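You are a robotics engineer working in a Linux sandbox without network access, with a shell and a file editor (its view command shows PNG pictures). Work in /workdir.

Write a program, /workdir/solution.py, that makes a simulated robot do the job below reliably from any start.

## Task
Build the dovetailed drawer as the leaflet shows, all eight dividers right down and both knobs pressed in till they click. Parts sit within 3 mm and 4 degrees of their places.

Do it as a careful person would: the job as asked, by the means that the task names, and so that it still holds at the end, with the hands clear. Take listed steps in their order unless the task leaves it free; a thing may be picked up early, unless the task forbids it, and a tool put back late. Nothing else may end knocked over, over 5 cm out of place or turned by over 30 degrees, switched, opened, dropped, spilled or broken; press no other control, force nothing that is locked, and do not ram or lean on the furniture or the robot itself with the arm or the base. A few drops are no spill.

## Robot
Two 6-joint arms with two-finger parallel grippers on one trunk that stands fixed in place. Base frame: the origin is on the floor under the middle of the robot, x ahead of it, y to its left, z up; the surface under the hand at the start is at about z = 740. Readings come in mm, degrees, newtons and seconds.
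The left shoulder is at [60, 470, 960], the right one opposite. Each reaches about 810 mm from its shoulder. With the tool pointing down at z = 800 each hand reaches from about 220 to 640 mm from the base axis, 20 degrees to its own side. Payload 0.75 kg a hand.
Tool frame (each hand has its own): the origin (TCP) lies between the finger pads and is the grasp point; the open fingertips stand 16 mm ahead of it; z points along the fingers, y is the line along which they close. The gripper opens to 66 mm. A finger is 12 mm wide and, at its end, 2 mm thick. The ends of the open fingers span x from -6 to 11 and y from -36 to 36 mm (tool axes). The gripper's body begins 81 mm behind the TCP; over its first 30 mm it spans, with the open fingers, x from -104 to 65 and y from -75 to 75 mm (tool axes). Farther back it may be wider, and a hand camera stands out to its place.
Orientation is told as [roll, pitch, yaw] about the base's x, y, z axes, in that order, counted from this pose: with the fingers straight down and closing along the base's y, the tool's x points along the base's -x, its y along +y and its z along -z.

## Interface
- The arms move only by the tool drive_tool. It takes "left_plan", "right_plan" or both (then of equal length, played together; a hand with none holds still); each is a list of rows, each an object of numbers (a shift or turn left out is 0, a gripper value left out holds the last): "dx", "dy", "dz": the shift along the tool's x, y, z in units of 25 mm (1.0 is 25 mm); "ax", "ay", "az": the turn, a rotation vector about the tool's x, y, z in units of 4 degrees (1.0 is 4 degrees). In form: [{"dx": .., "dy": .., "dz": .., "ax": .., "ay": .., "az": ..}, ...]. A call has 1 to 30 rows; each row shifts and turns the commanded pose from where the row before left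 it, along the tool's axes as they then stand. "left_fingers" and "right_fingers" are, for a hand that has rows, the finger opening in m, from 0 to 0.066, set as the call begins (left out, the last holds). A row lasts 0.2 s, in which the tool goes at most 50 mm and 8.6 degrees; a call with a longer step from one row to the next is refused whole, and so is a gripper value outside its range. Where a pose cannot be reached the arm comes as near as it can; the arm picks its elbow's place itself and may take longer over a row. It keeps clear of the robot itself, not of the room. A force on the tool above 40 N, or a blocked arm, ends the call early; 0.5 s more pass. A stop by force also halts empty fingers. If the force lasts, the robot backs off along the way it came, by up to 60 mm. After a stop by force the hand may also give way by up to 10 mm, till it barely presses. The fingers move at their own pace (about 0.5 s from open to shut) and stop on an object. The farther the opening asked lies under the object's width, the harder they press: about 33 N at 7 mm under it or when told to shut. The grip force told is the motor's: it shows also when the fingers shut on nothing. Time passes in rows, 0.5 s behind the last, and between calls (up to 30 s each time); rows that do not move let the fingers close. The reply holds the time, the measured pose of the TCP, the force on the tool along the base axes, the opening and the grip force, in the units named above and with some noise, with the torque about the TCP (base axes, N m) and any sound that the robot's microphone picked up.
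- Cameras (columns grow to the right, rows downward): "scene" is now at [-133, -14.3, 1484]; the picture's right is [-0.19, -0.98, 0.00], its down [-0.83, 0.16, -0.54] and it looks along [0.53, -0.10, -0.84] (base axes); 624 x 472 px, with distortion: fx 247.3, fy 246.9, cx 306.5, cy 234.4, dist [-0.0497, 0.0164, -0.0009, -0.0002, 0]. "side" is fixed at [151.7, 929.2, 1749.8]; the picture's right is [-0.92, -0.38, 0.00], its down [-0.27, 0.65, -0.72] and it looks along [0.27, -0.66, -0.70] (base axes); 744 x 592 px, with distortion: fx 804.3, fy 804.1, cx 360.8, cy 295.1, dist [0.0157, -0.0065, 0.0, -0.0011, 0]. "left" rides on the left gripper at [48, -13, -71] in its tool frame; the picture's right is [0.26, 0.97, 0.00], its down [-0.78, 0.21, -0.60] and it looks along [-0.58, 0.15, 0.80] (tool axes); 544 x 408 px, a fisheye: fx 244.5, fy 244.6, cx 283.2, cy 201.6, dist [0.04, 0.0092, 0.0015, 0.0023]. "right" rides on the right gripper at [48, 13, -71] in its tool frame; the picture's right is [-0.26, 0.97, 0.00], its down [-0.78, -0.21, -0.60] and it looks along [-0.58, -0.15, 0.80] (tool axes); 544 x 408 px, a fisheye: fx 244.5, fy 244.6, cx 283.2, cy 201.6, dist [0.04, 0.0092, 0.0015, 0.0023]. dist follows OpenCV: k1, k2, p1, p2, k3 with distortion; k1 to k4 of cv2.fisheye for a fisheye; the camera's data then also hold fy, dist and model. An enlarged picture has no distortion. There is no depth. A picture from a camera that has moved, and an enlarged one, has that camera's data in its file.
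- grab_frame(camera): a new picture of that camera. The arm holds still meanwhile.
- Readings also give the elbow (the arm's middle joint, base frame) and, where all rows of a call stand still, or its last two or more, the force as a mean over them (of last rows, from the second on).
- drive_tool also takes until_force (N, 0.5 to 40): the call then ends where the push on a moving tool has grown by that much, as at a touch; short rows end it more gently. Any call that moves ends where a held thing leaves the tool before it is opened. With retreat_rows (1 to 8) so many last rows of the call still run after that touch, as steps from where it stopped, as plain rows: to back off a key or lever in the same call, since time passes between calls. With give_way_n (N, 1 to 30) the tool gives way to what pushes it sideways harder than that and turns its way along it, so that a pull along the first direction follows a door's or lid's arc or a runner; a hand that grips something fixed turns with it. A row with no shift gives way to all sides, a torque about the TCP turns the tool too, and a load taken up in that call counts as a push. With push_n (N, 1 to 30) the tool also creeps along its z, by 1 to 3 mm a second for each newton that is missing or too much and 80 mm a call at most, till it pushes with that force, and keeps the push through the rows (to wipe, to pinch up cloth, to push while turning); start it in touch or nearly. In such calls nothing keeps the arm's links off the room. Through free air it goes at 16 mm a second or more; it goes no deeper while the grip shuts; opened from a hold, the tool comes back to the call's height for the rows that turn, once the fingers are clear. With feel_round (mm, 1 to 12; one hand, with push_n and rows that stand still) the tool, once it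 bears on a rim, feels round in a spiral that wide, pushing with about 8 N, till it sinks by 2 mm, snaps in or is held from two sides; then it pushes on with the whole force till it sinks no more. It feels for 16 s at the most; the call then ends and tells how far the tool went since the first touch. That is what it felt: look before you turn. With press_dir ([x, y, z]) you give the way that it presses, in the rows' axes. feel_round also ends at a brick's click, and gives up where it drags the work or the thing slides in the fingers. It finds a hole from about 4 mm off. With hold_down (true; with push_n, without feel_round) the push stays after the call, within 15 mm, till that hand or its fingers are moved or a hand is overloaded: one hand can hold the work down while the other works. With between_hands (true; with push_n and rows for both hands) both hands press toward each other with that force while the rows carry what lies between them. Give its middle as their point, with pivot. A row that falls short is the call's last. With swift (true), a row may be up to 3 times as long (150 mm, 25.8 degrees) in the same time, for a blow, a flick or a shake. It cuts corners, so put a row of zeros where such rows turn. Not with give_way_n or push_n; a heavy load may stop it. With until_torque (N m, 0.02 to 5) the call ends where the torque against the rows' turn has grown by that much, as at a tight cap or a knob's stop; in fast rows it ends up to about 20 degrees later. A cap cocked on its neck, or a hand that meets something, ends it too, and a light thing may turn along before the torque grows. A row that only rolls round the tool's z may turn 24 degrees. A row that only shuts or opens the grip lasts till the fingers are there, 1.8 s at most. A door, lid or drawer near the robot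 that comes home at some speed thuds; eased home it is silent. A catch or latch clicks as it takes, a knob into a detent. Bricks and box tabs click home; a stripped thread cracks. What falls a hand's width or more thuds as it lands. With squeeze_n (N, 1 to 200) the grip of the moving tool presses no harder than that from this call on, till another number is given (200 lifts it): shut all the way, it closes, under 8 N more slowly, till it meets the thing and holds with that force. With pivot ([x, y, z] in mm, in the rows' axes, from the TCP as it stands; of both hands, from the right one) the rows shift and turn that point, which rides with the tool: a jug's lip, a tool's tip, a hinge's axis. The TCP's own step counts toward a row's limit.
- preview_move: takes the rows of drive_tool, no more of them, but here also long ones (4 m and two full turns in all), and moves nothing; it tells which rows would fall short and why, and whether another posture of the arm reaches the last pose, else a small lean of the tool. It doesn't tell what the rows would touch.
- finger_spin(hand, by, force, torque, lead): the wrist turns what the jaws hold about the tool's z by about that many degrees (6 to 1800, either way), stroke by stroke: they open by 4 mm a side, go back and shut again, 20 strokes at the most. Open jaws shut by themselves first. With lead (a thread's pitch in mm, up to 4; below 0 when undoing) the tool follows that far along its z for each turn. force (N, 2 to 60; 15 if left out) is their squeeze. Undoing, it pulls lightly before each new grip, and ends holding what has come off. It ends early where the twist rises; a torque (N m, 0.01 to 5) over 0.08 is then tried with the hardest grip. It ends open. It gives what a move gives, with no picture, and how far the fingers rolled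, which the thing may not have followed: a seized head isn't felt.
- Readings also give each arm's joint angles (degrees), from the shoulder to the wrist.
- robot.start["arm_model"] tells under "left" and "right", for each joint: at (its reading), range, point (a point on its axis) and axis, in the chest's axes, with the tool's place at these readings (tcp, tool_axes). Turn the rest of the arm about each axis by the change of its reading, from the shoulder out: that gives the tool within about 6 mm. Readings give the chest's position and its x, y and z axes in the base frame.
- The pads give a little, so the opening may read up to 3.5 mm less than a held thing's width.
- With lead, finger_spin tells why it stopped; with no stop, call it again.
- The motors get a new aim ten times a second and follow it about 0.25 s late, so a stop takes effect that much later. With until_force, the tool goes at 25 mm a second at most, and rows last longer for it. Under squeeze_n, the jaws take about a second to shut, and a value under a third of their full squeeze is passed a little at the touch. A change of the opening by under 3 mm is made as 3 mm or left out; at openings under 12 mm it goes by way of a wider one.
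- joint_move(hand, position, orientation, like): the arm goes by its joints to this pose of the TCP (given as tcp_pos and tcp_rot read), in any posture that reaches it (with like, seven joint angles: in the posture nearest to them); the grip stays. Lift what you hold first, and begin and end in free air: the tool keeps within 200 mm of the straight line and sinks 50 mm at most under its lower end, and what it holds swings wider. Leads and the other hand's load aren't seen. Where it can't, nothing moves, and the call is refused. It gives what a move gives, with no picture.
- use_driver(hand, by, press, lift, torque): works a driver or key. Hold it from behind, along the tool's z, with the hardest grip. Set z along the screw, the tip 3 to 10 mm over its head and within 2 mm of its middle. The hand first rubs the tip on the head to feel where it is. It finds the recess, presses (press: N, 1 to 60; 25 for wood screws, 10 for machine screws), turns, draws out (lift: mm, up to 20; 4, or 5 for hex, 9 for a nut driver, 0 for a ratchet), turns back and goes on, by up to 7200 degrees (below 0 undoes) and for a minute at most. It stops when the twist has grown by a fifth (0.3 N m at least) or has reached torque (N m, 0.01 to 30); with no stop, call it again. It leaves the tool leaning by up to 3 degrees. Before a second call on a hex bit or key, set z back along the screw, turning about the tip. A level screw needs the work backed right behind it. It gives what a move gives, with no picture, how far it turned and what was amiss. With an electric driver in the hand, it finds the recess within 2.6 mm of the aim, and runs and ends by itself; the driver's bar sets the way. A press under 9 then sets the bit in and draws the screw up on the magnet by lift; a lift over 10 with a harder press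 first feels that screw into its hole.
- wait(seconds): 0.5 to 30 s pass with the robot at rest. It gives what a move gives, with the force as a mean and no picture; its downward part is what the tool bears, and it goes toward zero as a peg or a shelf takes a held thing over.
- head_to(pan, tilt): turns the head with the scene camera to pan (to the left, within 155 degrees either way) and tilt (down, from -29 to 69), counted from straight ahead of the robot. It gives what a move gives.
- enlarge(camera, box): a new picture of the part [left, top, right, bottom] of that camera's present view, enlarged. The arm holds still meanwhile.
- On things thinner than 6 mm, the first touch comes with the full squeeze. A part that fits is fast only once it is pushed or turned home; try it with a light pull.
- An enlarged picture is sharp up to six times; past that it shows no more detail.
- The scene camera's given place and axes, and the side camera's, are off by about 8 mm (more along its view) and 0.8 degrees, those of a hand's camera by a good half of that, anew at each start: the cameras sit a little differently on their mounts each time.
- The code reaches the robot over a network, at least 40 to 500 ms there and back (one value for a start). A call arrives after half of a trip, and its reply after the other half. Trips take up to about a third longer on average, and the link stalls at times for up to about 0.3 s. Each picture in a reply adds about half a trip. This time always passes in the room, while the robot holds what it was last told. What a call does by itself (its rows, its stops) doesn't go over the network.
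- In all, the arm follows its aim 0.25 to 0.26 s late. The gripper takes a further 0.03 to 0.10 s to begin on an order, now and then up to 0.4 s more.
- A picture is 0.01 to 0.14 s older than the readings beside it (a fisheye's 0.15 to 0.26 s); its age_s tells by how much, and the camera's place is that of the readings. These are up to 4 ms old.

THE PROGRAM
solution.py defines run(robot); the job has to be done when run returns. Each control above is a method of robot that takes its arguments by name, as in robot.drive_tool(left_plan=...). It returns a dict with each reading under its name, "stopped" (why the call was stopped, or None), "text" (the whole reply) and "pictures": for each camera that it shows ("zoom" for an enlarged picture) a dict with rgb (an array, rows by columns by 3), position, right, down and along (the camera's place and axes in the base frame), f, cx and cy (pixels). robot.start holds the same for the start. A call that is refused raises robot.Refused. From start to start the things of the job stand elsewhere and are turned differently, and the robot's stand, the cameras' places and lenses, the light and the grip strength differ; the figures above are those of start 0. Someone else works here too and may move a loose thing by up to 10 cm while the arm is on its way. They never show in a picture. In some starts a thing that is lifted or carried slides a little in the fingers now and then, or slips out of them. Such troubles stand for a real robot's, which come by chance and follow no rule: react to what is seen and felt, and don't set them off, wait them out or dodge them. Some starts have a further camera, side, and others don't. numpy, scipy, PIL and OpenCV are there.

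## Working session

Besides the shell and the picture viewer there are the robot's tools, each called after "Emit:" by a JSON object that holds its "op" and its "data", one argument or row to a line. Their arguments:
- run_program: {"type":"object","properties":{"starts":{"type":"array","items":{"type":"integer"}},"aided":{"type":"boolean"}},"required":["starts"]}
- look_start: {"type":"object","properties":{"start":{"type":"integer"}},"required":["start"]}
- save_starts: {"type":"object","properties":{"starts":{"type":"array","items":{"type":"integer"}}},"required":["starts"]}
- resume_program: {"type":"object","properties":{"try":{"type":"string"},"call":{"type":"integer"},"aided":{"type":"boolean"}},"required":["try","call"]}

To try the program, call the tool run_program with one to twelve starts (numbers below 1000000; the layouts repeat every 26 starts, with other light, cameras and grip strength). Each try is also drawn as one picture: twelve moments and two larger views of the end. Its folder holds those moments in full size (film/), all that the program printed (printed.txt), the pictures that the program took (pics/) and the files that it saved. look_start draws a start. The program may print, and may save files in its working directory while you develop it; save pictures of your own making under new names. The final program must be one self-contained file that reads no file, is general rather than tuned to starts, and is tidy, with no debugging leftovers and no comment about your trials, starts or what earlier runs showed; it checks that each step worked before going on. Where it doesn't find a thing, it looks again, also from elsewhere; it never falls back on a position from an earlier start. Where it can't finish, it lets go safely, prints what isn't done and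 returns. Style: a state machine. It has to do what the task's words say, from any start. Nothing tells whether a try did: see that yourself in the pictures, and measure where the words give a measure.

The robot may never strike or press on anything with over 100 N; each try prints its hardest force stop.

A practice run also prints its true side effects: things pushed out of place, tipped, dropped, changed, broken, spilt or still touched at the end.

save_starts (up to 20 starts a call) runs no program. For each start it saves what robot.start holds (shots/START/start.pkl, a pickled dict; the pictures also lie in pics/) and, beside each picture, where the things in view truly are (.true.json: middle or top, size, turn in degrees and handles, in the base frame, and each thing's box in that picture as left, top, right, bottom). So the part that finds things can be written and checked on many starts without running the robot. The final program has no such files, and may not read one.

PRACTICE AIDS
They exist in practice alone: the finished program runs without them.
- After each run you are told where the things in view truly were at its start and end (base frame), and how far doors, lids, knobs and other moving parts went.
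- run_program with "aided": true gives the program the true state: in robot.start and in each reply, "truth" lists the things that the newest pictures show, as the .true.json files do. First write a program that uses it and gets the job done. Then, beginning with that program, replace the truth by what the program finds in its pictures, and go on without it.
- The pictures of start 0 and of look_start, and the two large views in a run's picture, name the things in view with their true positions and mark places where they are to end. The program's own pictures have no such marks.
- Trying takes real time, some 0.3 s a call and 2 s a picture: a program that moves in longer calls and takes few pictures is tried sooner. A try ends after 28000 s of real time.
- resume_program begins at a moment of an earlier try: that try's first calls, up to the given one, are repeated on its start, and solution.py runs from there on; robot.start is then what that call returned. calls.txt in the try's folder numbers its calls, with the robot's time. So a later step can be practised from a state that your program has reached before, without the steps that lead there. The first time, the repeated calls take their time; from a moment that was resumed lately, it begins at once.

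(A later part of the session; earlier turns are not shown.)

```bash
cd /workdir && cat dev/e_find.py
```

```text
# ---------------------------------------------------------------- searching the table

class TopView:
    """Pictures laid flat on planes over the table, in which the outlines of upright boxes are searched."""

    CELL, WAYS, RIM = 2.0, 24, 90

    def __init__(self, views, low, high, table_rim=None):
        self.views, self.low = views, np.array(low, float)
        self.size = np.ceil((np.array(high) - low) / self.CELL).astype(int)
        cells = np.mgrid[-self.RIM:self.size[0] + self.RIM, -self.RIM:self.size[1] + self.RIM]
        self.grid, self.planes = cells.transpose(1, 2, 0) * self.CELL + low, {}
        angles = np.arange(self.WAYS) * 2 * np.pi / self.WAYS
        self.normals = np.c_[np.cos(angles), np.sin(angles)].astype(np.float32)
        self.turned_away = np.moveaxis((self.grid - views[0].camera.T[:2, 3]) @ self.normals.T > 0, 2, 0)
        self.table_rim = self.grey_patch() if table_rim is None else table_rim
        self.on_table = self.filled([self.table_rim], self.low, self.size)

    def flatten(self, z):
        """The colours on a plane, how wooden they are, and where the pictures show them."""
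        shape = self.grid.shape[:2]
        points = np.c_[self.grid.reshape(-1, 2), np.full(shape[0] * shape[1], z)]
        rgb, margin = np.zeros(shape + (3,), np.float32), np.zeros(shape)
        for view in self.views:
            uv = view.pixels(points).reshape(*shape, 2)
            room = np.minimum(uv, np.array([view.width, view.height]) - uv).min(2)
            rgb[room > margin] = view.colours(uv)[room > margin]
            margin = np.maximum(margin, room)
        warmth = cv2.blur(np.log((rgb[..., 0] + 15) / (rgb[..., 2] + 15)), (3, 3))
        table = np.percentile(warmth[margin > 0], 25) if margin.any() else 0
        return rgb, np.clip((warmth - np.float32(table) - 0.05) / 0.15, 0, 1), margin > 4

    def grey_patch(self):
        """The rim of the largest grey patch."""
        _, wood, seen = self.flatten(TABLE)
        inner = np.s_[self.RIM:-self.RIM, self.RIM:-self.RIM]
        grey = cv2.erode(((wood < 0.5) & seen)[inner].astype(np.uint8), np.ones((7, 7)))
        _, labels, stats, _ = cv2.connectedComponentsWithStats(grey)
        if len(stats) < 2:
            raise Trouble("the table is not to be seen")
        points = self.grid[inner][labels == 1 + np.argmax(stats[1:, cv2.CC_STAT_AREA])]
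        return points[ConvexHull(points).vertices]

    @classmethod
    def filled(cls, polygons, low, size):
        """A map of cells that is 1 inside these convex polygons."""
        out = np.zeros(size, np.uint8)
        for corners in polygons:
            cells = np.round((corners[:, :2] - low) / cls.CELL).astype(np.int32)
            cv2.fillConvexPoly(out, cv2.convexHull(cells[:, ::-1].copy()), 1)
        return out

    def plane(self, z):
        """How clearly wood ends at each cell, for each way that its edge may face."""
        if z not in self.planes:
            rgb, wood, seen = self.flatten(z)
            light = np.log(rgb.sum(2) + 60)
            out = np.zeros(self.turned_away.shape, np.float32)
            for weight, feature, size in ((170, woodness(rgb), 0.1), (85, light, 0.06)):
                slope = np.stack([cv2.Sobel(feature, cv2.CV_32F, i, 1 - i) / -4 for i in (0, 1)], axis=2)
                strength = (slope ** 2).sum(2)
                along = np.moveaxis(unit(slope) @ self.normals.T, 2, 0)
                share = along * along if feature is light else np.maximum(along, 0) ** 2
                out += weight * strength / (strength + size ** 2) * (share * share) ** 2
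            self.planes[z] = (out * cv2.dilate(wood, np.ones((15, 15))) * seen).astype(np.uint8)
        return self.planes[z]

    def search(self, members, count):
        """The likeliest poses of the first member; they may be half a turn off."""
        samples, layers = [], {}
        for body in members:
            if body.kind == "knob":
                continue
            (length, width), T = body.solid.high[:2], inverse(members[0].T) @ body.T
            foot, top = round(body.T[2, 3]), round(body.T[2, 3] + body.solid.top)
            if (foot, top) not in layers:
                layers[foot, top] = np.where(self.turned_away, self.plane(top), self.plane(foot))
            for k in range(4):
                out, along = (length, width) if k % 2 == 0 else (width, length)
                side = T @ flat(0, 0, 0, k * np.pi / 2)
                for s in np.linspace(-0.9, 0.9, int((8 + along / 8) / len(members) ** 0.6)):
                    samples.append((layers[foot, top], carry(side, (out, s * along, 0)), yaw_of(side)))
        maps, points, ways = zip(*samples)
        best, best_yaw = np.zeros(self.size, np.uint16), np.zeros(self.size)
        for yaw in np.arange(0, np.pi, 1.2 * self.CELL / np.abs(points).max()):
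            cells = np.round(carry(flat(0, 0, 0, yaw), points)[:, :2] / self.CELL).astype(int) + self.RIM
            facings = np.round((np.array(ways) + yaw) / (2 * np.pi) * self.WAYS).astype(int) % self.WAYS
            score = np.zeros(self.size, np.uint16)
            for layer, (i, j), facing in zip(maps, cells, facings):
                score += layer[facing, i:i + self.size[0], j:j + self.size[1]]
            best_yaw[score > best] = yaw
            best = np.maximum(best, score)
        best *= self.on_table
        peaks = np.argwhere((best == cv2.dilate(best, np.ones((11, 11)))) & (best > 0))
        peaks = peaks[np.argsort(-best[tuple(peaks.T)].astype(int))[:count]]
        return [flat(*(self.low + peak * self.CELL), members[0].T[2, 3], best_yaw[tuple(peak)]) for peak in peaks]


def put(members, T):
    """Moves bodies together, the first one to this pose."""
    motion = T @ inverse(members[0].T)
    for body in members:
        body.T = motion @ body.T


def overlap(body, others):
    """Whether the body reaches into any of the others."""
    low, high = body.solid.low + 3, body.solid.high - 3
    points = np.stack(np.meshgrid(*np.linspace(low, high, 9).T), -1).reshape(-1, 3)
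    points = carry(body.T, points[body.solid.depth(points) < -1.5])
    return any(other.solid.depth(carry(inverse(other.T), points)).min() < 0 for other in others)


def fit_either_way(views, members, others, distance=0.0, flips=(0, np.pi)):
    """Fits the members as they stand and turned end for end, and leaves them the better way; gives the support.

    The camera's distance from them may be in doubt by so many mm."""
    start, camera, results = members[0].T, views[0].camera, []
    for flip in flips:
        put(members, start @ flat(0, 0, 0, flip))
        fit, place = Fit(views, members, others), camera.T
        fit.slide(members, (12, 4), 2)
        fit.free([camera], np.eye(4), np.r_[unit(start[:3, 3] - place[:3, 3]) * distance, 0, 0, 0][:, None])
        support, points = fit.seek(1500, (5, 3, 2)).refine((2, 1.5, 1)).support()
        results.append(((support - 0.45) * points, support * points / (points + 30), members[0].T))
        camera.T = place
    _, support, best = max(results, key=lambda result: result[0])
    put(members, best)
    return support


def find(top, members, others, count, distance=0.0, known=False, turnable=True):
    """Puts the members where the pictures bear them out best, clear of the others; gives the support.

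    If their last place is known, they are looked for near it; if they are not turnable, they keep about their heading."""
    last, reach = members[0].T, 170 if known else np.inf
    results = [(0.0, last)]
    for guess in [last] * known + top.search(members, 60):
        put(members, guess)
        if len(results) <= count + known and apart(guess, last)[0] < reach and not overlap(members[0], others):
            flips = (0, np.pi) if turnable else [np.pi * (apart(guess, last)[1] > np.pi / 2)]
            support = fit_either_way(top.views, members, others, distance, flips)
            results.append((0.0 if overlap(members[0], others) else support, members[0].T))
            if guess is last and support > 0.55:
                reach = 75
    support, best = max(results, key=lambda result: result[0])
    put(members, best)
    return support


class Ground:
    """The height of the table, and of what is known to stand on it."""

    LOW, SIZE = np.array([100, -700]), (450, 700)

    def __init__(self, bodies, table_rim):
        places = np.indices(self.SIZE).reshape(2, -1).T * TopView.CELL + self.LOW
        floor, eye, share = np.c_[places, np.full(len(places), TABLE)], 1e6 * EZ, np.ones(len(places))
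        for body in bodies:
            under = TopView.filled([body.corners(2)], self.LOW, self.SIZE).ravel() > 0
            hits = body.solid.first_hit(carry(inverse(body.T), eye), carry(inverse(body.T), floor[under]))
            share[under] = np.minimum(share[under], hits)
        self.height = (eye[2] + share * (TABLE - eye[2])).reshape(self.SIZE)
        on_table = cv2.dilate(TopView.filled([table_rim], self.LOW, self.SIZE), np.ones((15, 15)))
        self.bearing = cv2.dilate(self.height * on_table, np.ones((7, 7)))

    @classmethod
    def cells(cls, points):
        cells = ((points[..., :2] - cls.LOW) / TopView.CELL).round().astype(int).clip(0, np.array(cls.SIZE) - 1)
        return cells[..., 0], cells[..., 1]


class Fallen:
    """Searches round a part's last place for it, however it lies. Guesses are rows of x, y, z, yaw, pitch and roll."""

    def __init__(self, views, part, others, reach, table_rim):
        self.views, self.part, self.others, self.reach = views, part, others, reach
        self.dice, self.ground = np.random.default_rng(0), Ground(others, table_rim)
        self.use = np.argsort(part.solid.rank)[:500 if part.kind == "knob" else 160]
        self.points = part.solid.point[self.use] - part.solid.middle
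        for view in views:
            view.overlook(others)

    def guesses(self, count, leaning):
        """Poses that touch the ground: most of them on a face, and heading about as the part last did."""
        dice, knob, quarter = self.dice, self.part.kind == "knob", np.pi / 2
        yaw = yaw_of(self.part.T) + dice.uniform(-1, 1, count) * (np.pi if knob else dice.choice((0.2, 0.7, quarter), count))
        pitch = dice.normal(size=count) * leaning * (0.6 if knob else 0.12) - quarter * knob * (dice.random(count) < 0.2)
        roll = quarter * (dice.integers(4, size=count) + dice.random(count) * (dice.random(count) < 0.4))
        place = self.part.centre()[:2] + dice.normal(size=(count, 2)) * dice.uniform(0.1, 0.6, (count, 1)) * self.reach
        points = self.points[:80] @ Rotation.from_euler("ZYX", np.c_[yaw, pitch, roll]).as_matrix().transpose(0, 2, 1)
        height = (self.ground.height[self.ground.cells(points[..., :2] + place[:, None])] - points[..., 2]).max(1)
        return np.c_[place, height, yaw, pitch, roll]

    def resting(self, centres, axes):
        """1 for poses in which both halves of the part bear on something, and toward 0 for those that float or sink."""
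        points = self.points[:160] @ axes.transpose(0, 2, 1) + centres[:, None]
        gaps = points[..., 2] - self.ground.bearing[self.ground.cells(points)]
        floating = np.max([gaps[:, way * self.points[:160, 0] > -16].min(1) for way in (-1, 1)], axis=0)
        return np.exp(-((np.maximum(floating, TABLE - points[..., 2].min(1)) - 4).clip(0) / 12) ** 2)

    def scores(self, guesses, tolerance):
        """How much of each guess's outline lies near edges of the pictures."""
        solid, axes = self.part.solid, Rotation.from_euler("ZYX", guesses[:, 3:]).as_matrix()
        normals, total = (solid.normal1[self.use], solid.normal2[self.use]), 0
        for view in self.views:
            eyes = np.einsum("ni,nij->nj", view.camera.T[:3, 3] - guesses[:, :3], axes)
            facing1, facing2 = (eyes @ normal.T > (normal * self.points).sum(1) for normal in normals)
            i, j = np.nonzero(facing1 != facing2)
            here, ahead, outside = (view.pixels(np.einsum("nij,nj->ni", axes[i], (self.points + step)[j]) + guesses[i, :3])
                                    for step in (0, solid.along[self.use], sum(normals)))
            normal = (ahead - here)[:, ::-1] * (1, -1)
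            normal *= np.sign((normal * (outside - here)).sum(1))[:, None]
            layer = np.round(np.arctan2(normal[:, 1], normal[:, 0]) / (2 * np.pi) * FACINGS).astype(int)
            u, v = (here + 0.5).clip(0, (view.width - 1, view.height - 1)).astype(int).T
            outline, darker, lighter = (view.edge_distances()[k, v, u] for k in (
                layer % FACINGS, layer % FACINGS + FACINGS, (layer + FACINGS // 2) % FACINGS + FACINGS))
            width = tolerance * view.focal[0] / np.linalg.norm(eyes, axis=1)[i]
            worth = np.maximum(1 - outline / width, 0.7 * (1 - np.minimum(darker, lighter) / width)).clip(0)
            total = total + np.bincount(i, worth, len(guesses)) / (np.bincount(i, minlength=len(guesses)) + 5)
        return total * self.resting(guesses[:, :3], axes)

    def candidates(self, count, leaning):
        """The best of many guesses, level or leaning ones, climb each by itself to better poses near them."""
        guesses = np.array_split(self.guesses(int(6000 + 140 * self.reach), leaning), 14)
        seeds = np.vstack([some[np.argsort(-self.scores(some, 8))[:4]] for some in guesses])
        spread = np.r_[1, 1, 0.5, np.array([0.7, 0.5 * leaning]) / self.part.solid.high[0], 0.04]
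        for tolerance in (8, 6, 5, 4, 3, 2.5, 2, 2):
            steps = self.dice.normal(size=(len(seeds), 70, 6)) * self.dice.random((len(seeds), 70, 1)) * spread * tolerance
            steps[:, 0] = 0
            scores = self.scores((seeds[:, None] + steps).reshape(-1, 6), tolerance).reshape(len(seeds), -1)
            seeds = seeds + steps[np.arange(len(seeds)), scores.argmax(1)]
        return [pose(seed[:3], Rotation.from_euler("ZYX", seed[3:]).as_matrix()) @ pose(-self.part.solid.middle)
                for seed in seeds[np.argsort(-scores.max(1))[:count]]]

    def find(self, likely=()):
        """Puts the part where the pictures bear it out best; gives the support."""
        part, results = self.part, []
        over = about(part.solid.middle, (EZ if part.kind == "knob" else EX) * np.pi)
        candidates = self.candidates(6, False) + self.candidates(4, True)
        for T in list(likely) + [T @ flip for T in candidates for flip in (np.eye(4), over)]:
            part.T = T
            fit = Fit(self.views, [part], self.others)
            fit.free([part], T @ pose(part.solid.middle), leeway(np.array([6, 3, 3]), np.array([6, 2, 2])))
            support, points = fit.seek(1500, (5, 3, 2)).refine((2, 1.5, 1)).support()
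            support *= self.resting(part.centre()[None], part.T[None, :3, :3])[0] * (not overlap(part, self.others))
            results.append(((support - 0.3) * points, support * points / (points + 15), part.T))
        _, support, part.T = max(results, key=lambda result: result[0])
        return support / clarity(part)
```

```bash
cd /workdir && cat dev/f_bench.py dev/g_drag.py
```

```text
# ---------------------------------------------------------------- what stands on the table

BOARDS, DIVIDERS = ("side", "back", "face"), ("long", "short")
GROOVES = dict(side=LONG_AT, back=SHORT_AT, face=SHORT_AT)
HOSTS = dict(side=["bottom"], back=["side"], face=["side"], knob=["face"], long=["side"], short=["back", "face"])
HEAD_POSES = ((0, 52), (8, 44), (-8, 58))
SLIP = leeway(np.array([3, 0, 3]), np.array([0, 3, 0]))
SIDE_PLAY = leeway(np.array([0.6, 0, 0]))
BOARD_PLAY = leeway(np.array([0, 0.5, 0]), np.array([0, 0, 0.1]))
GIVE = leeway(np.array([0.5, 0.3, 0.5]), np.array([0.3, 0.4, 0.3]))


def stand(kind, place=(0, 0, 0)):
    return Body(kind, flat(*(EZ * TABLE + place)))


def brightness(views, body):
    """Of the top of a board."""
    points = carry(body.T, [(x, 0, WALL) for x in range(-90, 91, 10)])
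    seen = [view.colours(view.pixels(points)[None])[0][view.inside(view.pixels(points))] for view in views]
    return np.median(np.vstack(seen).sum(1))


def face_right_way(views, board):
    """Turns a standing board end for end if the grooves show in the other rim of its top."""
    rim = THICKNESS[board.kind] / 2 - 1.5
    points = carry(board.T, [(x + step, y, WALL) for x in GROOVES[board.kind] for y in (rim, -rim) for step in (-8, 0, 8)])
    contrast = np.zeros(2)
    for view in views:
        uv = view.pixels(points).reshape(-1, 6, 2)
        seen = (view.inside(uv, 2) & (view.hits(view.screens, points) > 1).reshape(-1, 6)).all(1)
        rgb = view.colours(uv)[seen].reshape(-1, 2, 3, 3)
        contrast += np.linalg.norm(rgb[:, :, 1] - rgb[:, :, ::2].mean(2), axis=2).sum(0)
    if contrast[1] > contrast[0]:
        board.T = board.T @ flat(0, 0, 0, np.pi)


def lie_right_way(views, board, others):
    """Turns a lying board over if its plain face shows grooves, or its grooved face shows none."""
    evidence, side = 0, np.sign(board.T[2, 1])
    for view in views:
        for x in GROOVES[board.kind]:
            points = carry(board.T, box(x + np.arange(-8, 9), [side * THICKNESS[board.kind] / 2], range(16, 50, 4)))
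            uv = view.pixels(points).reshape(17, -1, 2)
            seen = (view.inside(uv, 2) & (view.hits(view.screens + others, points) > 1).reshape(17, -1)).all(0)
            if seen.sum() > 2:
                light = np.log(np.median(view.colours(uv)[:, seen].sum(2), axis=1) + 60)
                evidence += min(np.abs(light[2:] - light[:-2]).max(), 0.24) - 0.12
    if evidence * side < 0:
        board.T = board.T @ about(board.solid.middle, EX * np.pi)


class Bench:
    """Keeps track of all parts by looking."""

    def __init__(self, rig):
        self.rig = rig
        self.bottom, self.back, self.face = stand("bottom"), stand("back"), stand("face")
        self.sides = [stand("side"), stand("side")]
        self.longs = [stand("long", (0, y, SLOT_FLOOR)) for y in slots(3)]
        self.shorts = [stand("short", (0, y, SLOT_FLOOR)) for y in slots(5)]
        self.knobs = [stand("knob", cradle) for cradle in CRADLES]
        # Things that stand on the table by themselves, each followed by what it carries.
        self.groups = [[stand("short_holder")] + self.shorts, [stand("long_holder")] + self.longs, [self.bottom],
                       [self.back], [self.face], self.sides[:1], self.sides[1:], [stand("tray")] + self.knobs]
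        self.bodies = [body for group in self.groups for body in group]
        self.camera = self.whole = self.table_rim = None
        self.surveyed, self.head_turns = False, 0
        self.built, self.confirmed, self.bottom.place = self.group_of(self.bottom), set(), np.eye(4)
        # Parts that have fallen or were set down: strays lie anyhow at a known place, lost ones are yet to be found.
        self.strays, self.lost = [], []

    def group_of(self, body):
        return next(group for group in self.groups if body in group)

    def seat(self, kind, place):
        """The true pose of a place in the drawer: each of its ends lies where the part that takes it stands."""
        ends, half = [], SOLIDS[kind].high[0]
        for end in carry(place, [(-half, 0, 0), (half, 0, 0)]):
            host = min((body for body in self.built if body.kind in HOSTS[kind]),
                       key=lambda body: np.linalg.norm(body.place[:3, 3] - end))
            ends.append(carry(host.T @ inverse(host.place), end))
        x, y, _ = ends[1] - ends[0]
        return flat(*np.mean(ends, axis=0)[:2], TABLE + place[2, 3], np.arctan2(y, x))

    def aim_head(self):
        """Each call takes the head to another of its poses."""
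        pan, tilt = HEAD_POSES[self.head_turns % len(HEAD_POSES)]
        self.head_turns += 1
        self.rig.call("head_to", pan=pan, tilt=tilt)
        picture = self.rig.picture("scene")
        self.camera = Frame(camera_pose(picture))
        self.whole = View(picture, self.camera)

    def zoom(self, points):
        """An enlarged view from the head that takes in these points."""
        uv, size = self.whole.pixels(np.array(points, float)), np.array([self.whole.width, self.whole.height])
        half = size / 2 * np.clip((np.ptp(uv, axis=0) / size).max(), 1 / 6, 1)
        middle = np.clip((uv.min(0) + uv.max(0)) / 2, half, size - half)
        picture = self.rig.picture("scene", np.r_[middle - half, middle + half].round())
        return View(picture, self.camera, [Body("deck", np.eye(4), DECK)] + self.rig.left.bodies() + self.rig.right.bodies())

    def zoom_on(self, bodies, margin=12):
        return self.zoom(np.vstack([body.corners(margin) for body in bodies]))

    def zoom_round(self, body, reach):
        centre, size = body.centre()[:2], reach + np.linalg.norm(body.solid.high[:2])
        return self.zoom(box(*np.c_[centre - size, centre + size], (TABLE, TABLE + WALL)))

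    def hand_view(self, arm):
        picture = self.rig.picture(arm.hand)
        arm.read_camera(camera_pose(picture))
        giver = arm.other.bodies() if arm.other.held else []
        return View(picture, Frame(arm.pose @ arm.mount), arm.fingers(arm.pose) + giver)

    def survey(self):
        """Finds everything on the table; the first time, also the true height and tilt of the head's camera."""
        first = not self.surveyed
        if first:
            self.aim_head()
        views = [self.zoom(box((225, 900), ys, (TABLE, TABLE + WALL))) for ys in ((190, 660), (-235, 235), (-660, -190))]
        top, found = TopView(views, (230, -660), (840, 660)), []
        self.table_rim = top.table_rim
        for part in list(self.strays):
            self.lose(part)
        for group in list(self.groups):
            last, others = group[0].T, found if first else [body for body in self.bodies if body not in group]
            if find(top, group, others, 6, 20 * first, known=not first, turnable=first or group is not self.built) < 0.47:
                if first:
                    raise Trouble(f"no {group[-1].kind} is to be seen")
                put(group, last)
                if group[0].kind in BOARDS:
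                    self.lose(group[0])
            found += group
        if [self.back] in self.groups and [self.face] in self.groups and brightness(views, self.back) < brightness(views, self.face):
            self.back.T, self.face.T = self.face.T, self.back.T
        fit = Fit(views, found)
        if first:
            fit.free([self.camera], self.camera.T, leeway(np.array([8, 8, 20]), 0.8))
        for group in self.groups:
            fit.slide(group, 30, 4)
        fit.refine((5, 4, 3, 2, 1, 0.8))
        for group in self.groups:
            if group[0].kind in BOARDS:
                face_right_way(views, group[0])
        self.surveyed = True
        return fit

    def anchor(self):
        """Shifts the head's camera, and all that it has seen, to where the arms' readings have them."""
        shift = np.mean([arm.chain.tool(q)[:3, 3] - arm.calibration.tool(q)[:3, 3]
                         for arm in self.rig.arms for q in [arm.calibration.last]], axis=0) * (1, 1, 0)
        for thing in self.bodies + [self.camera]:
            thing.T = pose(shift) @ thing.T
        for arm in self.rig.arms:
            arm.calibration.state[:3] += shift
        self.table_rim = self.table_rim + shift[:2]

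    def locate(self, group, reach):
        """Searches for a thing round its last place, with the head's camera."""
        centre = group[0].T[:2, 3]
        top = TopView([self.zoom_round(group[0], reach)], centre - reach, centre + reach, self.table_rim)
        if find(top, group, [body for body in self.bodies if body not in group], 3, known=True, turnable=False) < 0.45:
            raise Trouble(f"the {group[0].kind} is not where it should be")

    def look(self, arm, focus=(), doubts=None, need=()):
        """Looks with the hand, and with the head at the focus; fits the hand, its load and the things near it.

        Doubts give wider freedoms to some bodies, in their own axes. The focus, the load and the needed bodies must show."""
        views, doubts = [self.hand_view(arm)], doubts or {}
        if focus:
            views.append(self.zoom_on(focus))
        tool, load = arm.pose, [arm.held] if arm.held else []
        pads = tool @ pose(EZ * (TIP - 4))
        if load:
            self.refit_load(views[:1], arm.held, pads)
        near = [b for b in self.bodies if np.linalg.norm((b.T - tool)[:2, 3]) < 310 or b in focus]
        fit = Fit(views, near, self.bodies)
        hand = fit.free([views[0].camera] + views[0].screens + load, pose(tool[:3, 3]), arm.calibration.doubt(arm.q))
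        groups = sorted((group for group in self.groups if any(body in near for body in group)),
                        key=lambda group: min(np.linalg.norm(body.T[:3, 3] - tool[:3, 3]) for body in group))
        for group in groups[:1]:
            fit.slide(group, 2, 0.7)
        for body, freedoms in doubts.items():
            fit.free([body], body.T @ pose(body.solid.middle), freedoms)
        coarse = len(fit.value)
        for group in groups[1:]:
            fit.slide(group, 2, 0.7)
        fit.solve(coarse)
        for wall in self.built:
            if wall.kind in BOARDS and wall in self.confirmed:
                fit.free([wall], wall.T, SIDE_PLAY if wall.kind == "side" else BOARD_PLAY)
        if load:
            motion = arm.held.T @ inverse(fit.home[arm.held])
            if focus:
                self.refit_load(views, arm.held, motion @ pads)
            fit.home[arm.held] = inverse(motion) @ arm.held.T
            fit.free(load, pads, GIVE)
        fit.refine((1.2, 0.8))
        standing = [body for body in focus if body not in load]
        for bodies, least in ((standing, 0.42), (load, 0.3), (need, 0.32), (near, 0.3)):
            if bodies and fit.placed(bodies, self.loose_axes(bodies[0])) < least * clarity(bodies[0]):
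                fit.undo()
                raise Missing(f"the {bodies[0].kind} is not where it should be")
        arm.calibration.learn(views[0].camera.T @ inverse(arm.mount), fit.covariance[hand, hand])
        for holder in self.rig.arms:
            if holder.held:
                holder.grip = inverse(holder.pose) @ holder.held.T
        self.settle([body for body in self.confirmed if body not in doubts])
        return fit

    def loose_axes(self, body):
        """The axes along which a body's place has to be seen; the walls fix a divider between them lengthwise."""
        inside = (np.abs(carry(inverse(self.bottom.T), body.centre())) < (SIDE_AT, SHOULDER, WALL)).all()
        return (1,) if inside and body.kind in DIVIDERS else (0, 1)

    def refit_load(self, views, part, pads):
        """Finds how far a held part has slid between the pads; with two views, also how far it has swung down."""
        swings = [lifted(about(pads[:3, 3], pads[:3, 1] * angle * DEG) @ part.T, -10) for angle in range(-60, 61, 10)]
        stages = [(1, [part.T], 0.47), (4, [part.T], 0.5 * clarity(part)), (2, swings * (len(views) > 1), 0)]
        results = []
        for stage, (scale, starts, enough) in enumerate(stages):
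            for start in starts:
                part.T, fit = start, Fit(views, [part], self.bodies)
                fit.free([part], pads, SLIP * scale)
                placed = fit.solve(bias=0.02).placed([part])
                results.append((placed + fit.support()[0] - 0.05 * stage, placed, part.T))
            _, placed, part.T = max(results, key=lambda result: result[0])
            if placed > enough:
                break

    def settle(self, bodies):
        """Once the four walls stand, the other parts of the drawer go by them."""
        if self.face in self.confirmed:
            ends = [(inverse(self.bottom.T) @ board.T - board.place)[1, 3] for board in (self.back, self.face)]
            self.bottom.T = self.bottom.T @ pose(EY * np.mean(ends))
        for body in bodies:
            if body.kind in ("knob", "long", "short"):
                body.T = self.seat(body.kind, body.place)

    def confirm(self, part):
        """The part is home; a wall keeps only its play across the drawer."""
        self.confirmed.add(part)
        if part.kind in BOARDS:
            home = self.bottom.T @ part.place if part.kind == "side" else self.seat(part.kind, part.place)
            home = flat(*(self.bottom.T @ part.place)[:3, 3], yaw_of(home))
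            across = self.bottom.T[:3, 1]
            part.T = pose(across * (across @ (part.T - home)[:3, 3])) @ home
        self.settle([part])

    def slack(self):
        """How much farther apart the back and the face stand than the bottom is wide."""
        return (inverse(self.face.T) @ self.back.T)[1, 3] - 2 * SHOULDER - (THICKNESS["back"] + THICKNESS["face"]) / 2

    def take_out(self, part):
        """The part no longer stands where it stood."""
        self.confirmed.discard(part)
        for group in self.groups + [self.strays, self.lost]:
            if part in group:
                group.remove(part)
        self.groups = [group for group in self.groups if group]

    def lose(self, part):
        self.take_out(part)
        self.bodies = [body for body in self.bodies if body is not part]
        self.lost.append(part)

    def add_stray(self, part):
        self.take_out(part)
        self.bodies = [body for body in self.bodies if body is not part] + [part]
        self.groups.append([part])
        self.strays.append(part)

    def free_places(self, part):
        """Poses in which the part could stand clear of all else; those that are near to both arms come first."""
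        others = [body for body in self.bodies if body is not part]
        room, outline = Room(others), spots(*np.c_[part.solid.low, part.solid.high][:2], 15)
        places = [tray.T @ pose(cradle) for tray in others for cradle in CRADLES if (tray.kind, part.kind) == ("tray", "knob")]
        places = [T for T in places if not overlap(Body(part.kind, T), others)]
        for spot in sorted(spots((280, 520), (-440, 440), 20), key=lambda spot: abs(spot - 250)):
            for yaw in np.arange(8) * np.pi / 4:
                points = spot + np.exp(1j * yaw) * outline
                if points.real.min() > 230 and not room.lack(points, 15).any():
                    places.append(flat(spot.real, spot.imag, TABLE - part.solid.low[2], yaw))
        return places


# ---------------------------------------------------------------- sliding the bottom to the work place

def spots(xs, ys, step=30):
    """Points over a rectangle, as complex numbers."""
    x, y = (np.linspace(a, b, int((b - a) / step) + 2) for a, b in (xs, ys))
    return (x[:, None] + 1j * y).ravel()


class Room:
    """The free room round places on the table, which are given as complex numbers."""

    def __init__(self, bodies):
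        taken = TopView.filled([body.corners() for body in bodies], Ground.LOW, Ground.SIZE)
        free, inside = (cv2.distanceTransform(cells, cv2.DIST_L2, 3) for cells in (1 - taken, taken))
        self.map = (free - inside) * TopView.CELL

    def lack(self, places, wanted):
        return np.maximum(wanted - self.map[Ground.cells(np.stack([places.real, places.imag], -1))], 0)


class Sliding:
    """The bottom is too wide to grip. A fingertip presses on it and drags it, and the rest trails behind."""

    TOUCHES = np.array([0, 100, -100, 100 + 60j, 100 - 60j, -100 + 60j, -100 - 60j])
    TRAIL = np.array([1e6, 450, 450, 350, 350, 350, 350])
    RIM = np.array([p for p in spots((-120, 120), (-75, 75), 20) if abs(p.real) > 119 or abs(p.imag) > 74])
    WITH_SIDES = spots((-140, 140), (-84, 84), 14)
    WITH_BOARDS = np.r_[spots((-140, 140), (-95, 95)), spots((-85, 85), (-145, -95))]

    def __init__(self, bench):
        loose = [body for body in bench.bodies if body is not bench.bottom]
        self.room, self.later_room = Room(loose), Room([body for body in loose if body.kind != "side"])
        self.shoulders = np.array([complex(*arm.chain.shoulder[:2]) for arm in bench.rig.arms])
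        self.place, self.yaw = complex(*bench.bottom.T[:2, 3]), yaw_of(bench.bottom.T)

    def site_cost(self, place, yaw):
        """Low where both arms reach all of the drawer, with its face to the right and room round it."""
        yaw = wrap(yaw, np.pi)
        cost = (((place.real - 388) / 12) ** 2 + ((384 - place.real).clip(0) / 5) ** 2 + ((place.imag - 12) / 40) ** 2
                + (yaw / (6 * DEG)) ** 2)
        for room, shape in ((self.room, self.WITH_SIDES), (self.later_room, self.WITH_BOARDS)):
            cost = cost + (room.lack(place[:, None] + np.exp(1j * yaw)[:, None] * shape, 16).max(1) / 4) ** 2
        return cost

    def outcome(self, touches, shifts):
        """The cost of each row of drags, and the bottom's place and yaw after the first of them."""
        count = len(touches)
        place, yaw, cost, first = np.full(count, self.place), np.full(count, self.yaw), np.zeros(count), None
        least = self.room.lack(self.place + np.exp(1j * self.yaw) * self.RIM, 16)
        shares = np.linspace(0, 1, 7)
        for touch, shift in zip(touches.T, shifts.T):
            lever = self.TOUCHES[touch] * np.exp(1j * yaw)
            fingers = (place + lever)[:, None] + shift[:, None] * shares
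            angle = np.angle((lever + 1e-6) * np.conj(shift))[:, None]
            turned = 2 * np.arctan(np.tan(angle / 2) * np.exp(-np.outer(abs(shift) / self.TRAIL[touch], shares))) - angle
            places, yaws = fingers - lever[:, None] * np.exp(1j * turned), yaw[:, None] + turned
            rims = places[..., None] + np.exp(1j * yaws)[..., None] * self.RIM
            crowding = (self.room.lack(rims, 16) - least).max((1, 2)).clip(0) + (215 - rims.real.min((1, 2))).clip(0) / 3
            reach = abs(fingers[:, :, None] - self.shoulders).max(1).min(1)
            strain = (reach - 630).clip(0) / 10 + (272 - fingers.real.min(1)).clip(0) / 4 + self.room.lack(fingers, 45).max(1) / 3
            cost += (crowding / 3) ** 2 + (strain ** 2 + 1 + abs(shift) / 150) * (abs(shift) > 1)
            place, yaw = places[:, -1], yaws[:, -1]
            first = first or (place, yaw)
        return cost + self.site_cost(place, yaw), first

    def plan(self):
        """The next drag (from, to, and the pose to be expected), or None if the bottom lies well."""
        dice, count = np.random.default_rng(0), 1200
        touches = dice.integers(len(self.TOUCHES), size=(count, 3))
        used = np.arange(3) <= dice.integers(3, size=(count, 1))
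        shifts = dice.normal(size=(count, 3, 2)) @ (70, 70j) * used
        for spread in np.geomspace(50, 4, 16):
            best = np.argsort(self.outcome(touches, shifts)[0] + dice.uniform(0, spread / 5, count))[np.arange(count) % 150]
            touches, shifts = touches[best], shifts[best]
            shifts[150:] += dice.normal(size=(count - 150, 3, 2)) @ (spread, spread * 1j) * (shifts[150:] != 0) / 2
        costs, (places, yaws) = self.outcome(touches, shifts)
        k = np.argmin(costs)
        self.cost, self.best = self.site_cost(np.array([self.place]), np.array([self.yaw]))[0], costs[k]
        if self.cost < costs[k] + 1.5:
            return None
        start = self.place + self.TOUCHES[touches[k, 0]] * np.exp(1j * self.yaw)
        ends = [np.array([p.real, p.imag, TABLE + FLOOR]) for p in (start, start + shifts[k, 0])]
        return *ends, flat(places[k].real, places[k].imag, TABLE, yaws[k])
```

```bash
cd /workdir && cat dev/d_arm.py
```

```text
# ---------------------------------------------------------------- arms

DOWN = np.diag([-1.0, 1.0, -1.0])
REACH = 588.0
OVERHEAD = TABLE + WALL + 24
JOINT_LOW = np.array([-170, -85, 12, -165, 8, -171]) * DEG
JOINT_HIGH = np.array([170, 80.8, 160, 165, 122, 171]) * DEG


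def tool_pose(reply, hand):
    axes = Rotation.from_euler("xyz", reply[hand + "_tcp_rot"], degrees=True).as_matrix()
    return pose(reply[hand + "_tcp_pos"], axes @ DOWN)


class Chain:
    """An arm's joints: waist, shoulder, elbow, forearm roll, wrist pitch and wrist roll, all 0 when upright."""

    AXES = (EZ, EY, EY, EZ, EY, EZ)

    def __init__(self, start, hand):
        model = start["arm_model"][hand]
        points = np.array(model["point"] + [model["tcp"]])[[1, 3, 5, 7]]
        self.shoulder = points[0] + start["chest position"]
        self.upper, self.fore, self.palm = np.linalg.norm(np.diff(points, axis=0), axis=1)

    def frames(self, q):
        """The frame of each link, and last that of the tool."""
        T, out = pose(self.shoulder), []
        for axis, angle, length in zip(self.AXES, q, (0, self.upper, self.fore, 0, 0, self.palm)):
            T = T @ pose(axes=turn(axis * angle))
            out.append(T)
            T = T @ pose(EZ * length)
        return out + [T]

    def tool(self, q):
        return self.frames(q)[-1]

    def jacobian(self, q):
        """Shift and turn of the tool for each joint, in the base's axes."""
        *links, tool = self.frames(q)
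        axes = np.array([T[:3, :3] @ axis for T, axis in zip(links, self.AXES)])
        return np.vstack([np.cross(axes, tool[:3, 3] - np.array(links)[:, :3, 3]).T, axes.T])

    def joints(self, T):
        x, y, z = T[:3, 3] - self.palm * T[:3, 2] - self.shoulder
        reach = np.linalg.norm((x, y, z))
        elbow = np.arccos(np.clip((reach ** 2 - self.upper ** 2 - self.fore ** 2) / (2 * self.upper * self.fore), -1, 1))
        shoulder = np.arctan2(np.hypot(x, y), z) - np.arctan2(self.fore * np.sin(elbow), self.upper + self.fore * np.cos(elbow))
        waist = np.arctan2(y, x)
        M = (turn(EZ * waist) @ turn(EY * (shoulder + elbow))).T @ T[:3, :3]
        return np.array([waist, shoulder, elbow, np.arctan2(M[1, 2], M[0, 2]), np.arccos(np.clip(M[2, 2], -1, 1)),
                         np.arctan2(M[2, 1], -M[2, 0])])


class Trouble(Exception):
    """A step did not go as it should."""


class Missing(Trouble):
    """A thing is not where it was thought to be."""


class Calibration:
    """Where the tool truly is at given joint readings; a Kalman filter learns it from the hand camera."""

    # Shift and tilt of the arm's foot, joint offsets, sag of the links, shift and turn of the tool.
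    SPREAD = np.r_[12, 12, 5, [0.5 * DEG] * 2, np.array([1, 0.6, 0.6, 1, 1, 2]) * DEG, [0.6 * DEG] * 4, [3] * 3, [2 * DEG] * 3]
    DRIFT = np.r_[[0.7] * 3, np.zeros(12), [0.3] * 3, [0.25 * DEG] * 3]

    def __init__(self, chain):
        self.chain, self.state, self.covariance = chain, np.zeros(len(self.SPREAD)), np.diag(self.SPREAD ** 2)
        self.last = None

    def tool(self, q, state=None):
        s = self.state if state is None else state
        upper, fore, hand = np.sin(np.cumsum(q[[1, 2, 4]]))
        sag = np.array([0, s[11] * upper + s[12] * fore, s[13] * fore, 0, s[14] * hand, 0])
        foot = pose(s[:3]) @ about(self.chain.shoulder, (s[3], s[4], 0))
        return foot @ self.chain.tool(q + s[5:11] + sag) @ pose(s[15:18], turn(s[18:21]))

    def joints(self, T):
        """The readings at which the tool is truly at this pose."""
        q = self.chain.joints(T)
        for _ in range(4):
            q = self.chain.joints(T @ inverse(self.tool(q)) @ self.chain.tool(q))
        return q

    def doubt(self, q):
        """The freedoms of the tool's pose at these readings, about its place and in the base's axes."""
        if self.last is not None:
            way = np.linalg.norm((q - self.last) * (1, 1, 1, 0.5, 0.5, 0.3))
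            self.covariance += np.diag(self.DRIFT ** 2) * min(1.0, 0.03 + way / (40 * DEG))
        self.last, here = q, self.tool(q)
        steps = np.diag(self.SPREAD) * 0.01
        slope = np.array([twist(here, self.tool(q, self.state + step)) / step.sum() for step in steps]).T
        freedoms = np.linalg.cholesky(slope @ self.covariance @ slope.T)
        self.gain = np.linalg.solve(freedoms, slope @ self.covariance).T
        self.freedoms = freedoms
        return freedoms

    def learn(self, T, covariance):
        """Takes in the pose that a fit has found within the freedoms last given."""
        for _ in range(3):
            self.state = self.state + self.gain @ np.linalg.solve(self.freedoms, twist(self.tool(self.last), T))
        self.covariance = self.covariance - self.gain @ (np.eye(6) - covariance) @ self.gain.T


class Arm:
    """Moves a tool to true poses: the aims that it sends allow for the joints' sag and friction."""

    STILL = np.array([0.012, 0.06, 0.04, 0.03, 0.03, 0.02]) * DEG
    JOINT_MARGINS = np.array([12, 6, 12, 12, 12, 12]) * DEG
    MOST_BIAS = np.r_[[9.0] * 3, [1.5 * DEG] * 3]

    def __init__(self, rig, hand):
        self.rig, self.hand, self.side = rig, hand, 1 if hand == "left" else -1
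        self.chain = Chain(rig.reply, hand)
        self.calibration = Calibration(self.chain)
        self.q = self.chain.joints(tool_pose(rig.reply, hand))
        self.aim = self.chain.tool(self.q)
        self.wanted, self.heading, self.bias = self.q, np.ones(6), np.zeros(6)
        self.given_mount, self.pictures = inverse(self.aim) @ camera_pose(rig.reply["pictures"][hand]), 1
        self.mount = self.find_mount(rig.reply["pictures"][hand])
        self.held, self.grip = None, np.eye(4)
        self.rest = flat(330, self.side * 560, 1040, self.side * 20 * DEG) @ pose(axes=DOWN)

    def find_mount(self, picture):
        """The camera's true pose on the tool, from the fingers in its picture."""
        camera = Frame(self.given_mount)
        fit = Fit([View(picture, camera)], self.fingers(np.eye(4), BLADES, "finger"))
        fit.free([camera], camera.T, leeway(4, 0.3))
        if fit.seek().refine((3, 2, 1, 0.8)).support()[0] < 0.6:
            fit.undo()
        return camera.T

    @property
    def other(self):
        return self.rig.right if self.hand == "left" else self.rig.left

    @property
    def pose(self):
        return self.calibration.tool(self.q)

    @property
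    def planned(self):
        return self.calibration.tool(self.wanted)

    @property
    def opening(self):
        return self.rig.reply[self.hand + "_width"]

    @property
    def squeeze(self):
        return self.rig.reply[self.hand + "_finger_force"]

    def grips(self, part):
        return -4.5 < self.opening - span(part, inverse(part.T) @ self.pose) < 1.5

    def read(self, T):
        """Takes in a new reading of the tool's pose."""
        self.q = self.chain.joints(T)
        if self.held:
            self.held.T = self.pose @ self.grip

    def read_camera(self, T):
        """Takes in the camera's pose, which is newer than the last reading; the two agree on average."""
        self.pictures += 1
        seen = inverse(tool_pose(self.rig.reply, self.hand)) @ T
        self.given_mount = between(self.given_mount, seen, 1 / self.pictures)
        self.read(T @ inverse(self.given_mount))

    def fingers(self, T, solids=FINGERS, kind="arm"):
        return [Body(kind, T @ pose(EY * side * self.opening / 2), solids[side]) for side in (-1, 1)]

    def bodies(self):
        links = self.chain.frames(self.q)
        return self.fingers(self.pose) + [Body("arm", self.pose, PALM)] + [Body("arm", links[k], LINK) for k in (1, 2)]

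    def aim_for(self, q, heading):
        """The commanded pose that brings the joints to these readings when they come in these directions."""
        upper, fore = np.sin(np.cumsum(q[1:3]))
        load = 0.55 * upper + 0.45 * fore
        sag = np.array([0, 1.9 * load, 0.4, 0, 0, 0])
        friction = np.array([0.12, 0.25 + 1.15 * load, 0.43, 0.13, 0.16, 0.15])
        return nudged(self.chain.tool(q - (sag - heading * friction) * DEG), self.bias)

    def send(self, aims, opening=None, **options):
        """Plays commanded poses; gives the reason if the arm was stopped."""
        rows = []
        for aim in aims:
            start, (distance, angle) = self.aim, apart(self.aim, aim)
            count = int(max(distance / 48, angle / (8.3 * DEG))) + 1
            for k in range(1, count + 1):
                step = inverse(self.aim) @ between(start, aim, k / count)
                rows.append(dict(zip(("dx", "dy", "dz", "ax", "ay", "az"),
                                     np.r_[step[:3, 3] / 25, turn_of(step) / (4 * DEG)].tolist())))
                self.aim = between(start, aim, k / count)
        if opening is not None:
            options[self.hand + "_fingers"] = float(np.clip(opening, 0, 66)) / 1000
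        for k in range(0, len(rows), 30):
            reply = self.rig.call("drive_tool", **{self.hand + "_plan": rows[k:k + 30]}, **options)
            if reply["stopped"] or "out of reach" in reply["text"]:
                self.wanted, self.aim = self.q, self.chain.tool(self.q)
                return reply["stopped"] or "out of reach"
        return None

    def follow(self, path, opening=None, learning=0.3):
        """Goes through these joint readings, one a row. Coming down in free air, it learns by how much it misses."""
        aims = []
        for q in path:
            moves = np.abs(q - self.wanted) > self.STILL
            self.heading = np.where(moves, np.sign(q - self.wanted), self.heading)
            self.wanted = np.where(moves, q, self.wanted)
            aims.append(self.aim_for(q, self.heading))
        self.wanted = path[-1]
        stopped = self.send(aims + aims[-1:], opening)
        if stopped:
            raise Trouble(f"the {self.hand} arm was stopped: {stopped}")
        if self.heading[1] > 0:
            miss = twist(self.chain.tool(self.q), self.chain.tool(self.wanted))
            self.bias = np.clip(self.bias + learning * miss, -self.MOST_BIAS, self.MOST_BIAS)

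    def straight(self, start, goal, step):
        """The joint readings along a straight line between true poses, so many mm apart."""
        distance, angle = apart(start, goal)
        count = int(max(distance, angle * 250) / step) + 1
        return [self.joints(between(start, goal, k / count)) for k in range(1, count + 1)]

    def joints(self, T):
        return np.clip(self.calibration.joints(self.in_reach(T)), JOINT_LOW, JOINT_HIGH)

    def line(self, goal, step=20.0, **options):
        self.follow(self.straight(self.planned, goal, step), **options)

    def home_in(self, via, goal, tolerance, tries=5):
        """Comes to the goal by the same short way again and again, till it ends within the tolerance."""
        limits = np.r_[tolerance, tolerance, max(tolerance, 0.8), [0.7 * tolerance * DEG] * 3]
        for k in range(tries):
            self.follow(self.straight(self.planned, via, 5) + self.straight(via, goal, 1.5), learning=0)
            miss = twist(self.pose, self.planned)
            if np.abs(miss / limits).max() < 1 + k / 4 or miss[2] < -7:
                break
            self.bias = np.clip(self.bias + 0.6 * miss, -self.MOST_BIAS, self.MOST_BIAS)

    @staticmethod
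    def miss_between(A, B):
        return np.linalg.norm(twist(A, B) * (1, 1, 0.5, 50, 50, 100))

    def in_reach(self, T):
        """The pose, drawn toward the shoulder where it lies too far out."""
        wrist = T[:3, 3] - T[:3, 2] * self.chain.palm - self.chain.shoulder
        return pose(-unit(wrist * (1, 1, 0)) * max(0, np.linalg.norm(wrist) - REACH - 8)) @ T

    def lowest(self, T):
        """The height of the lowest point of the fingers and their load, with the tool at this pose."""
        points = [carry(T, box([0], (-33, 33), [TIP]))] + ([Body(self.held.kind, T @ self.grip).corners()] if self.held else [])
        return np.vstack(points)[:, 2].min()

    def overhead(self, T, spare=0):
        """The pose raised till the hand and its load pass over everything on the table."""
        return lifted(T, max(0, OVERHEAD + spare - self.lowest(T)))

    def travel(self, goal, opening=None):
        """Rises, goes across on the near side of the table, and comes down at the goal. A load gets room to sag."""
        start, spare = self.planned, 35 * bool(self.held)
        up, over = self.overhead(start, spare), self.overhead(goal, spare)
        marks = [up[:3, 3], over[:3, 3]]
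        if np.linalg.norm(marks[0] - marks[1]) > 150:
            marks[1:1] = [np.r_[min(mark[0], 470), mark[1:]] for mark in marks]
        way = np.cumsum([0] + [np.linalg.norm(b - a) + 1e-6 for a, b in zip(marks, marks[1:])])
        swing = np.linspace(*(self.calibration.joints(self.in_reach(T)) for T in (up, over)), 9)
        yaws = np.unwrap([np.arctan2(*self.calibration.tool(q)[1::-1, 1]) for q in swing])
        yaw = yaws[-1] - yaws[0]
        count = int(max(way[-1] / 28, abs(yaw) / (5 * DEG), np.ptp(swing, axis=0).max() / (6 * DEG))) + 4
        path, shares = [], (1 - np.cos(np.linspace(0, np.pi, count)[1:])) / 2
        for share in shares:
            axes = turn(EZ * yaw * share) @ between(up, pose(axes=turn(-EZ * yaw)) @ over, share)[:3, :3]
            place = np.array([np.interp(share * way[-1], way, axis) for axis in np.transpose(marks)])
            path.append(self.joints(self.overhead(pose(place, axes), spare)))
        if np.abs(np.diff(path, axis=0)).max() > 20 * DEG:
            # The wrist would flip over on that way, so the joints go evenly instead.
            path = [self.joints(self.overhead(self.calibration.tool(q), spare)) for q in swing[0] + np.outer(shares, swing[-1] - swing[0])]
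        self.follow(self.straight(start, up, 20.0) + path + self.straight(over, goal, 20.0), opening=opening)

    def withdraw(self):
        if apart(self.pose, self.rest)[0] > 40:
            self.travel(self.rest)

    def strain(self, T, height=0):
        """0 for a pose that is reached with ease, also from this height above it."""
        q = self.calibration.joints(T)
        wrist = np.linalg.norm(self.chain.frames(q)[4][:3, 3] - self.chain.shoulder)
        tightness = (1 - np.minimum(q - JOINT_LOW, JOINT_HIGH - q) / self.JOINT_MARGINS).clip(0)
        strain = (20 * (tightness ** 2).sum() + (max(0, wrist - REACH + 45) / 30) ** 2 + (max(0, wrist - REACH) / 2) ** 2
                  + self.miss_between(self.calibration.tool(q.clip(JOINT_LOW, JOINT_HIGH)), T))
        return max(strain, self.strain(lifted(T, height))) if height and strain < 100 else strain

    def jump(self, goal):
        """Goes by the robot's own joint move, after which the commanded pose is known exactly."""
        q, self.bias = self.joints(goal), np.zeros(6)
        self.heading = np.where(np.abs(q - self.wanted) > 0.5 * DEG, np.sign(q - self.wanted), self.heading)
        aim = self.aim_for(q, self.heading)
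        angles = Rotation.from_matrix(aim[:3, :3] @ DOWN).as_euler("xyz", degrees=True)
        self.rig.call("joint_move", hand=self.hand, position=aim[:3, 3].tolist(), orientation=angles.tolist(),
                      like=list(self.rig.reply[self.hand + "_joint angles"]))
        self.wanted, self.aim = q, aim

    def back_off(self, shift):
        """Leaves what the tool has pressed on, from wherever the robot's own pressing has left its aim."""
        self.send([pose(shift * share) @ self.aim for share in np.linspace(0.2, 1, 5)])
        self.jump(self.pose)

    def set_fingers(self, opening, rows=4):
        self.send([self.aim] * rows, opening)


class Rig:
    """The robot with its newest readings."""

    def __init__(self, robot):
        self.robot, self.reply, self.clicks = robot, robot.start, 0
        self.left, self.right = self.arms = Arm(self, "left"), Arm(self, "right")

    def call(self, control, **arguments):
        try:
            self.reply = getattr(self.robot, control)(**arguments)
        except self.robot.Refused as refusal:
            raise Trouble(f"{control} was refused: {refusal}") from None
        self.clicks += "snap" in str(self.reply.get("heard"))
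        for arm in self.arms:
            arm.read(tool_pose(self.reply, arm.hand))
        return self.reply

    def picture(self, camera, box=None):
        if box is None:
            return self.robot.grab_frame(camera=camera)["pictures"][camera]
        return self.robot.enlarge(camera=camera, box=[int(v) for v in box])["pictures"]["zoom"]
```

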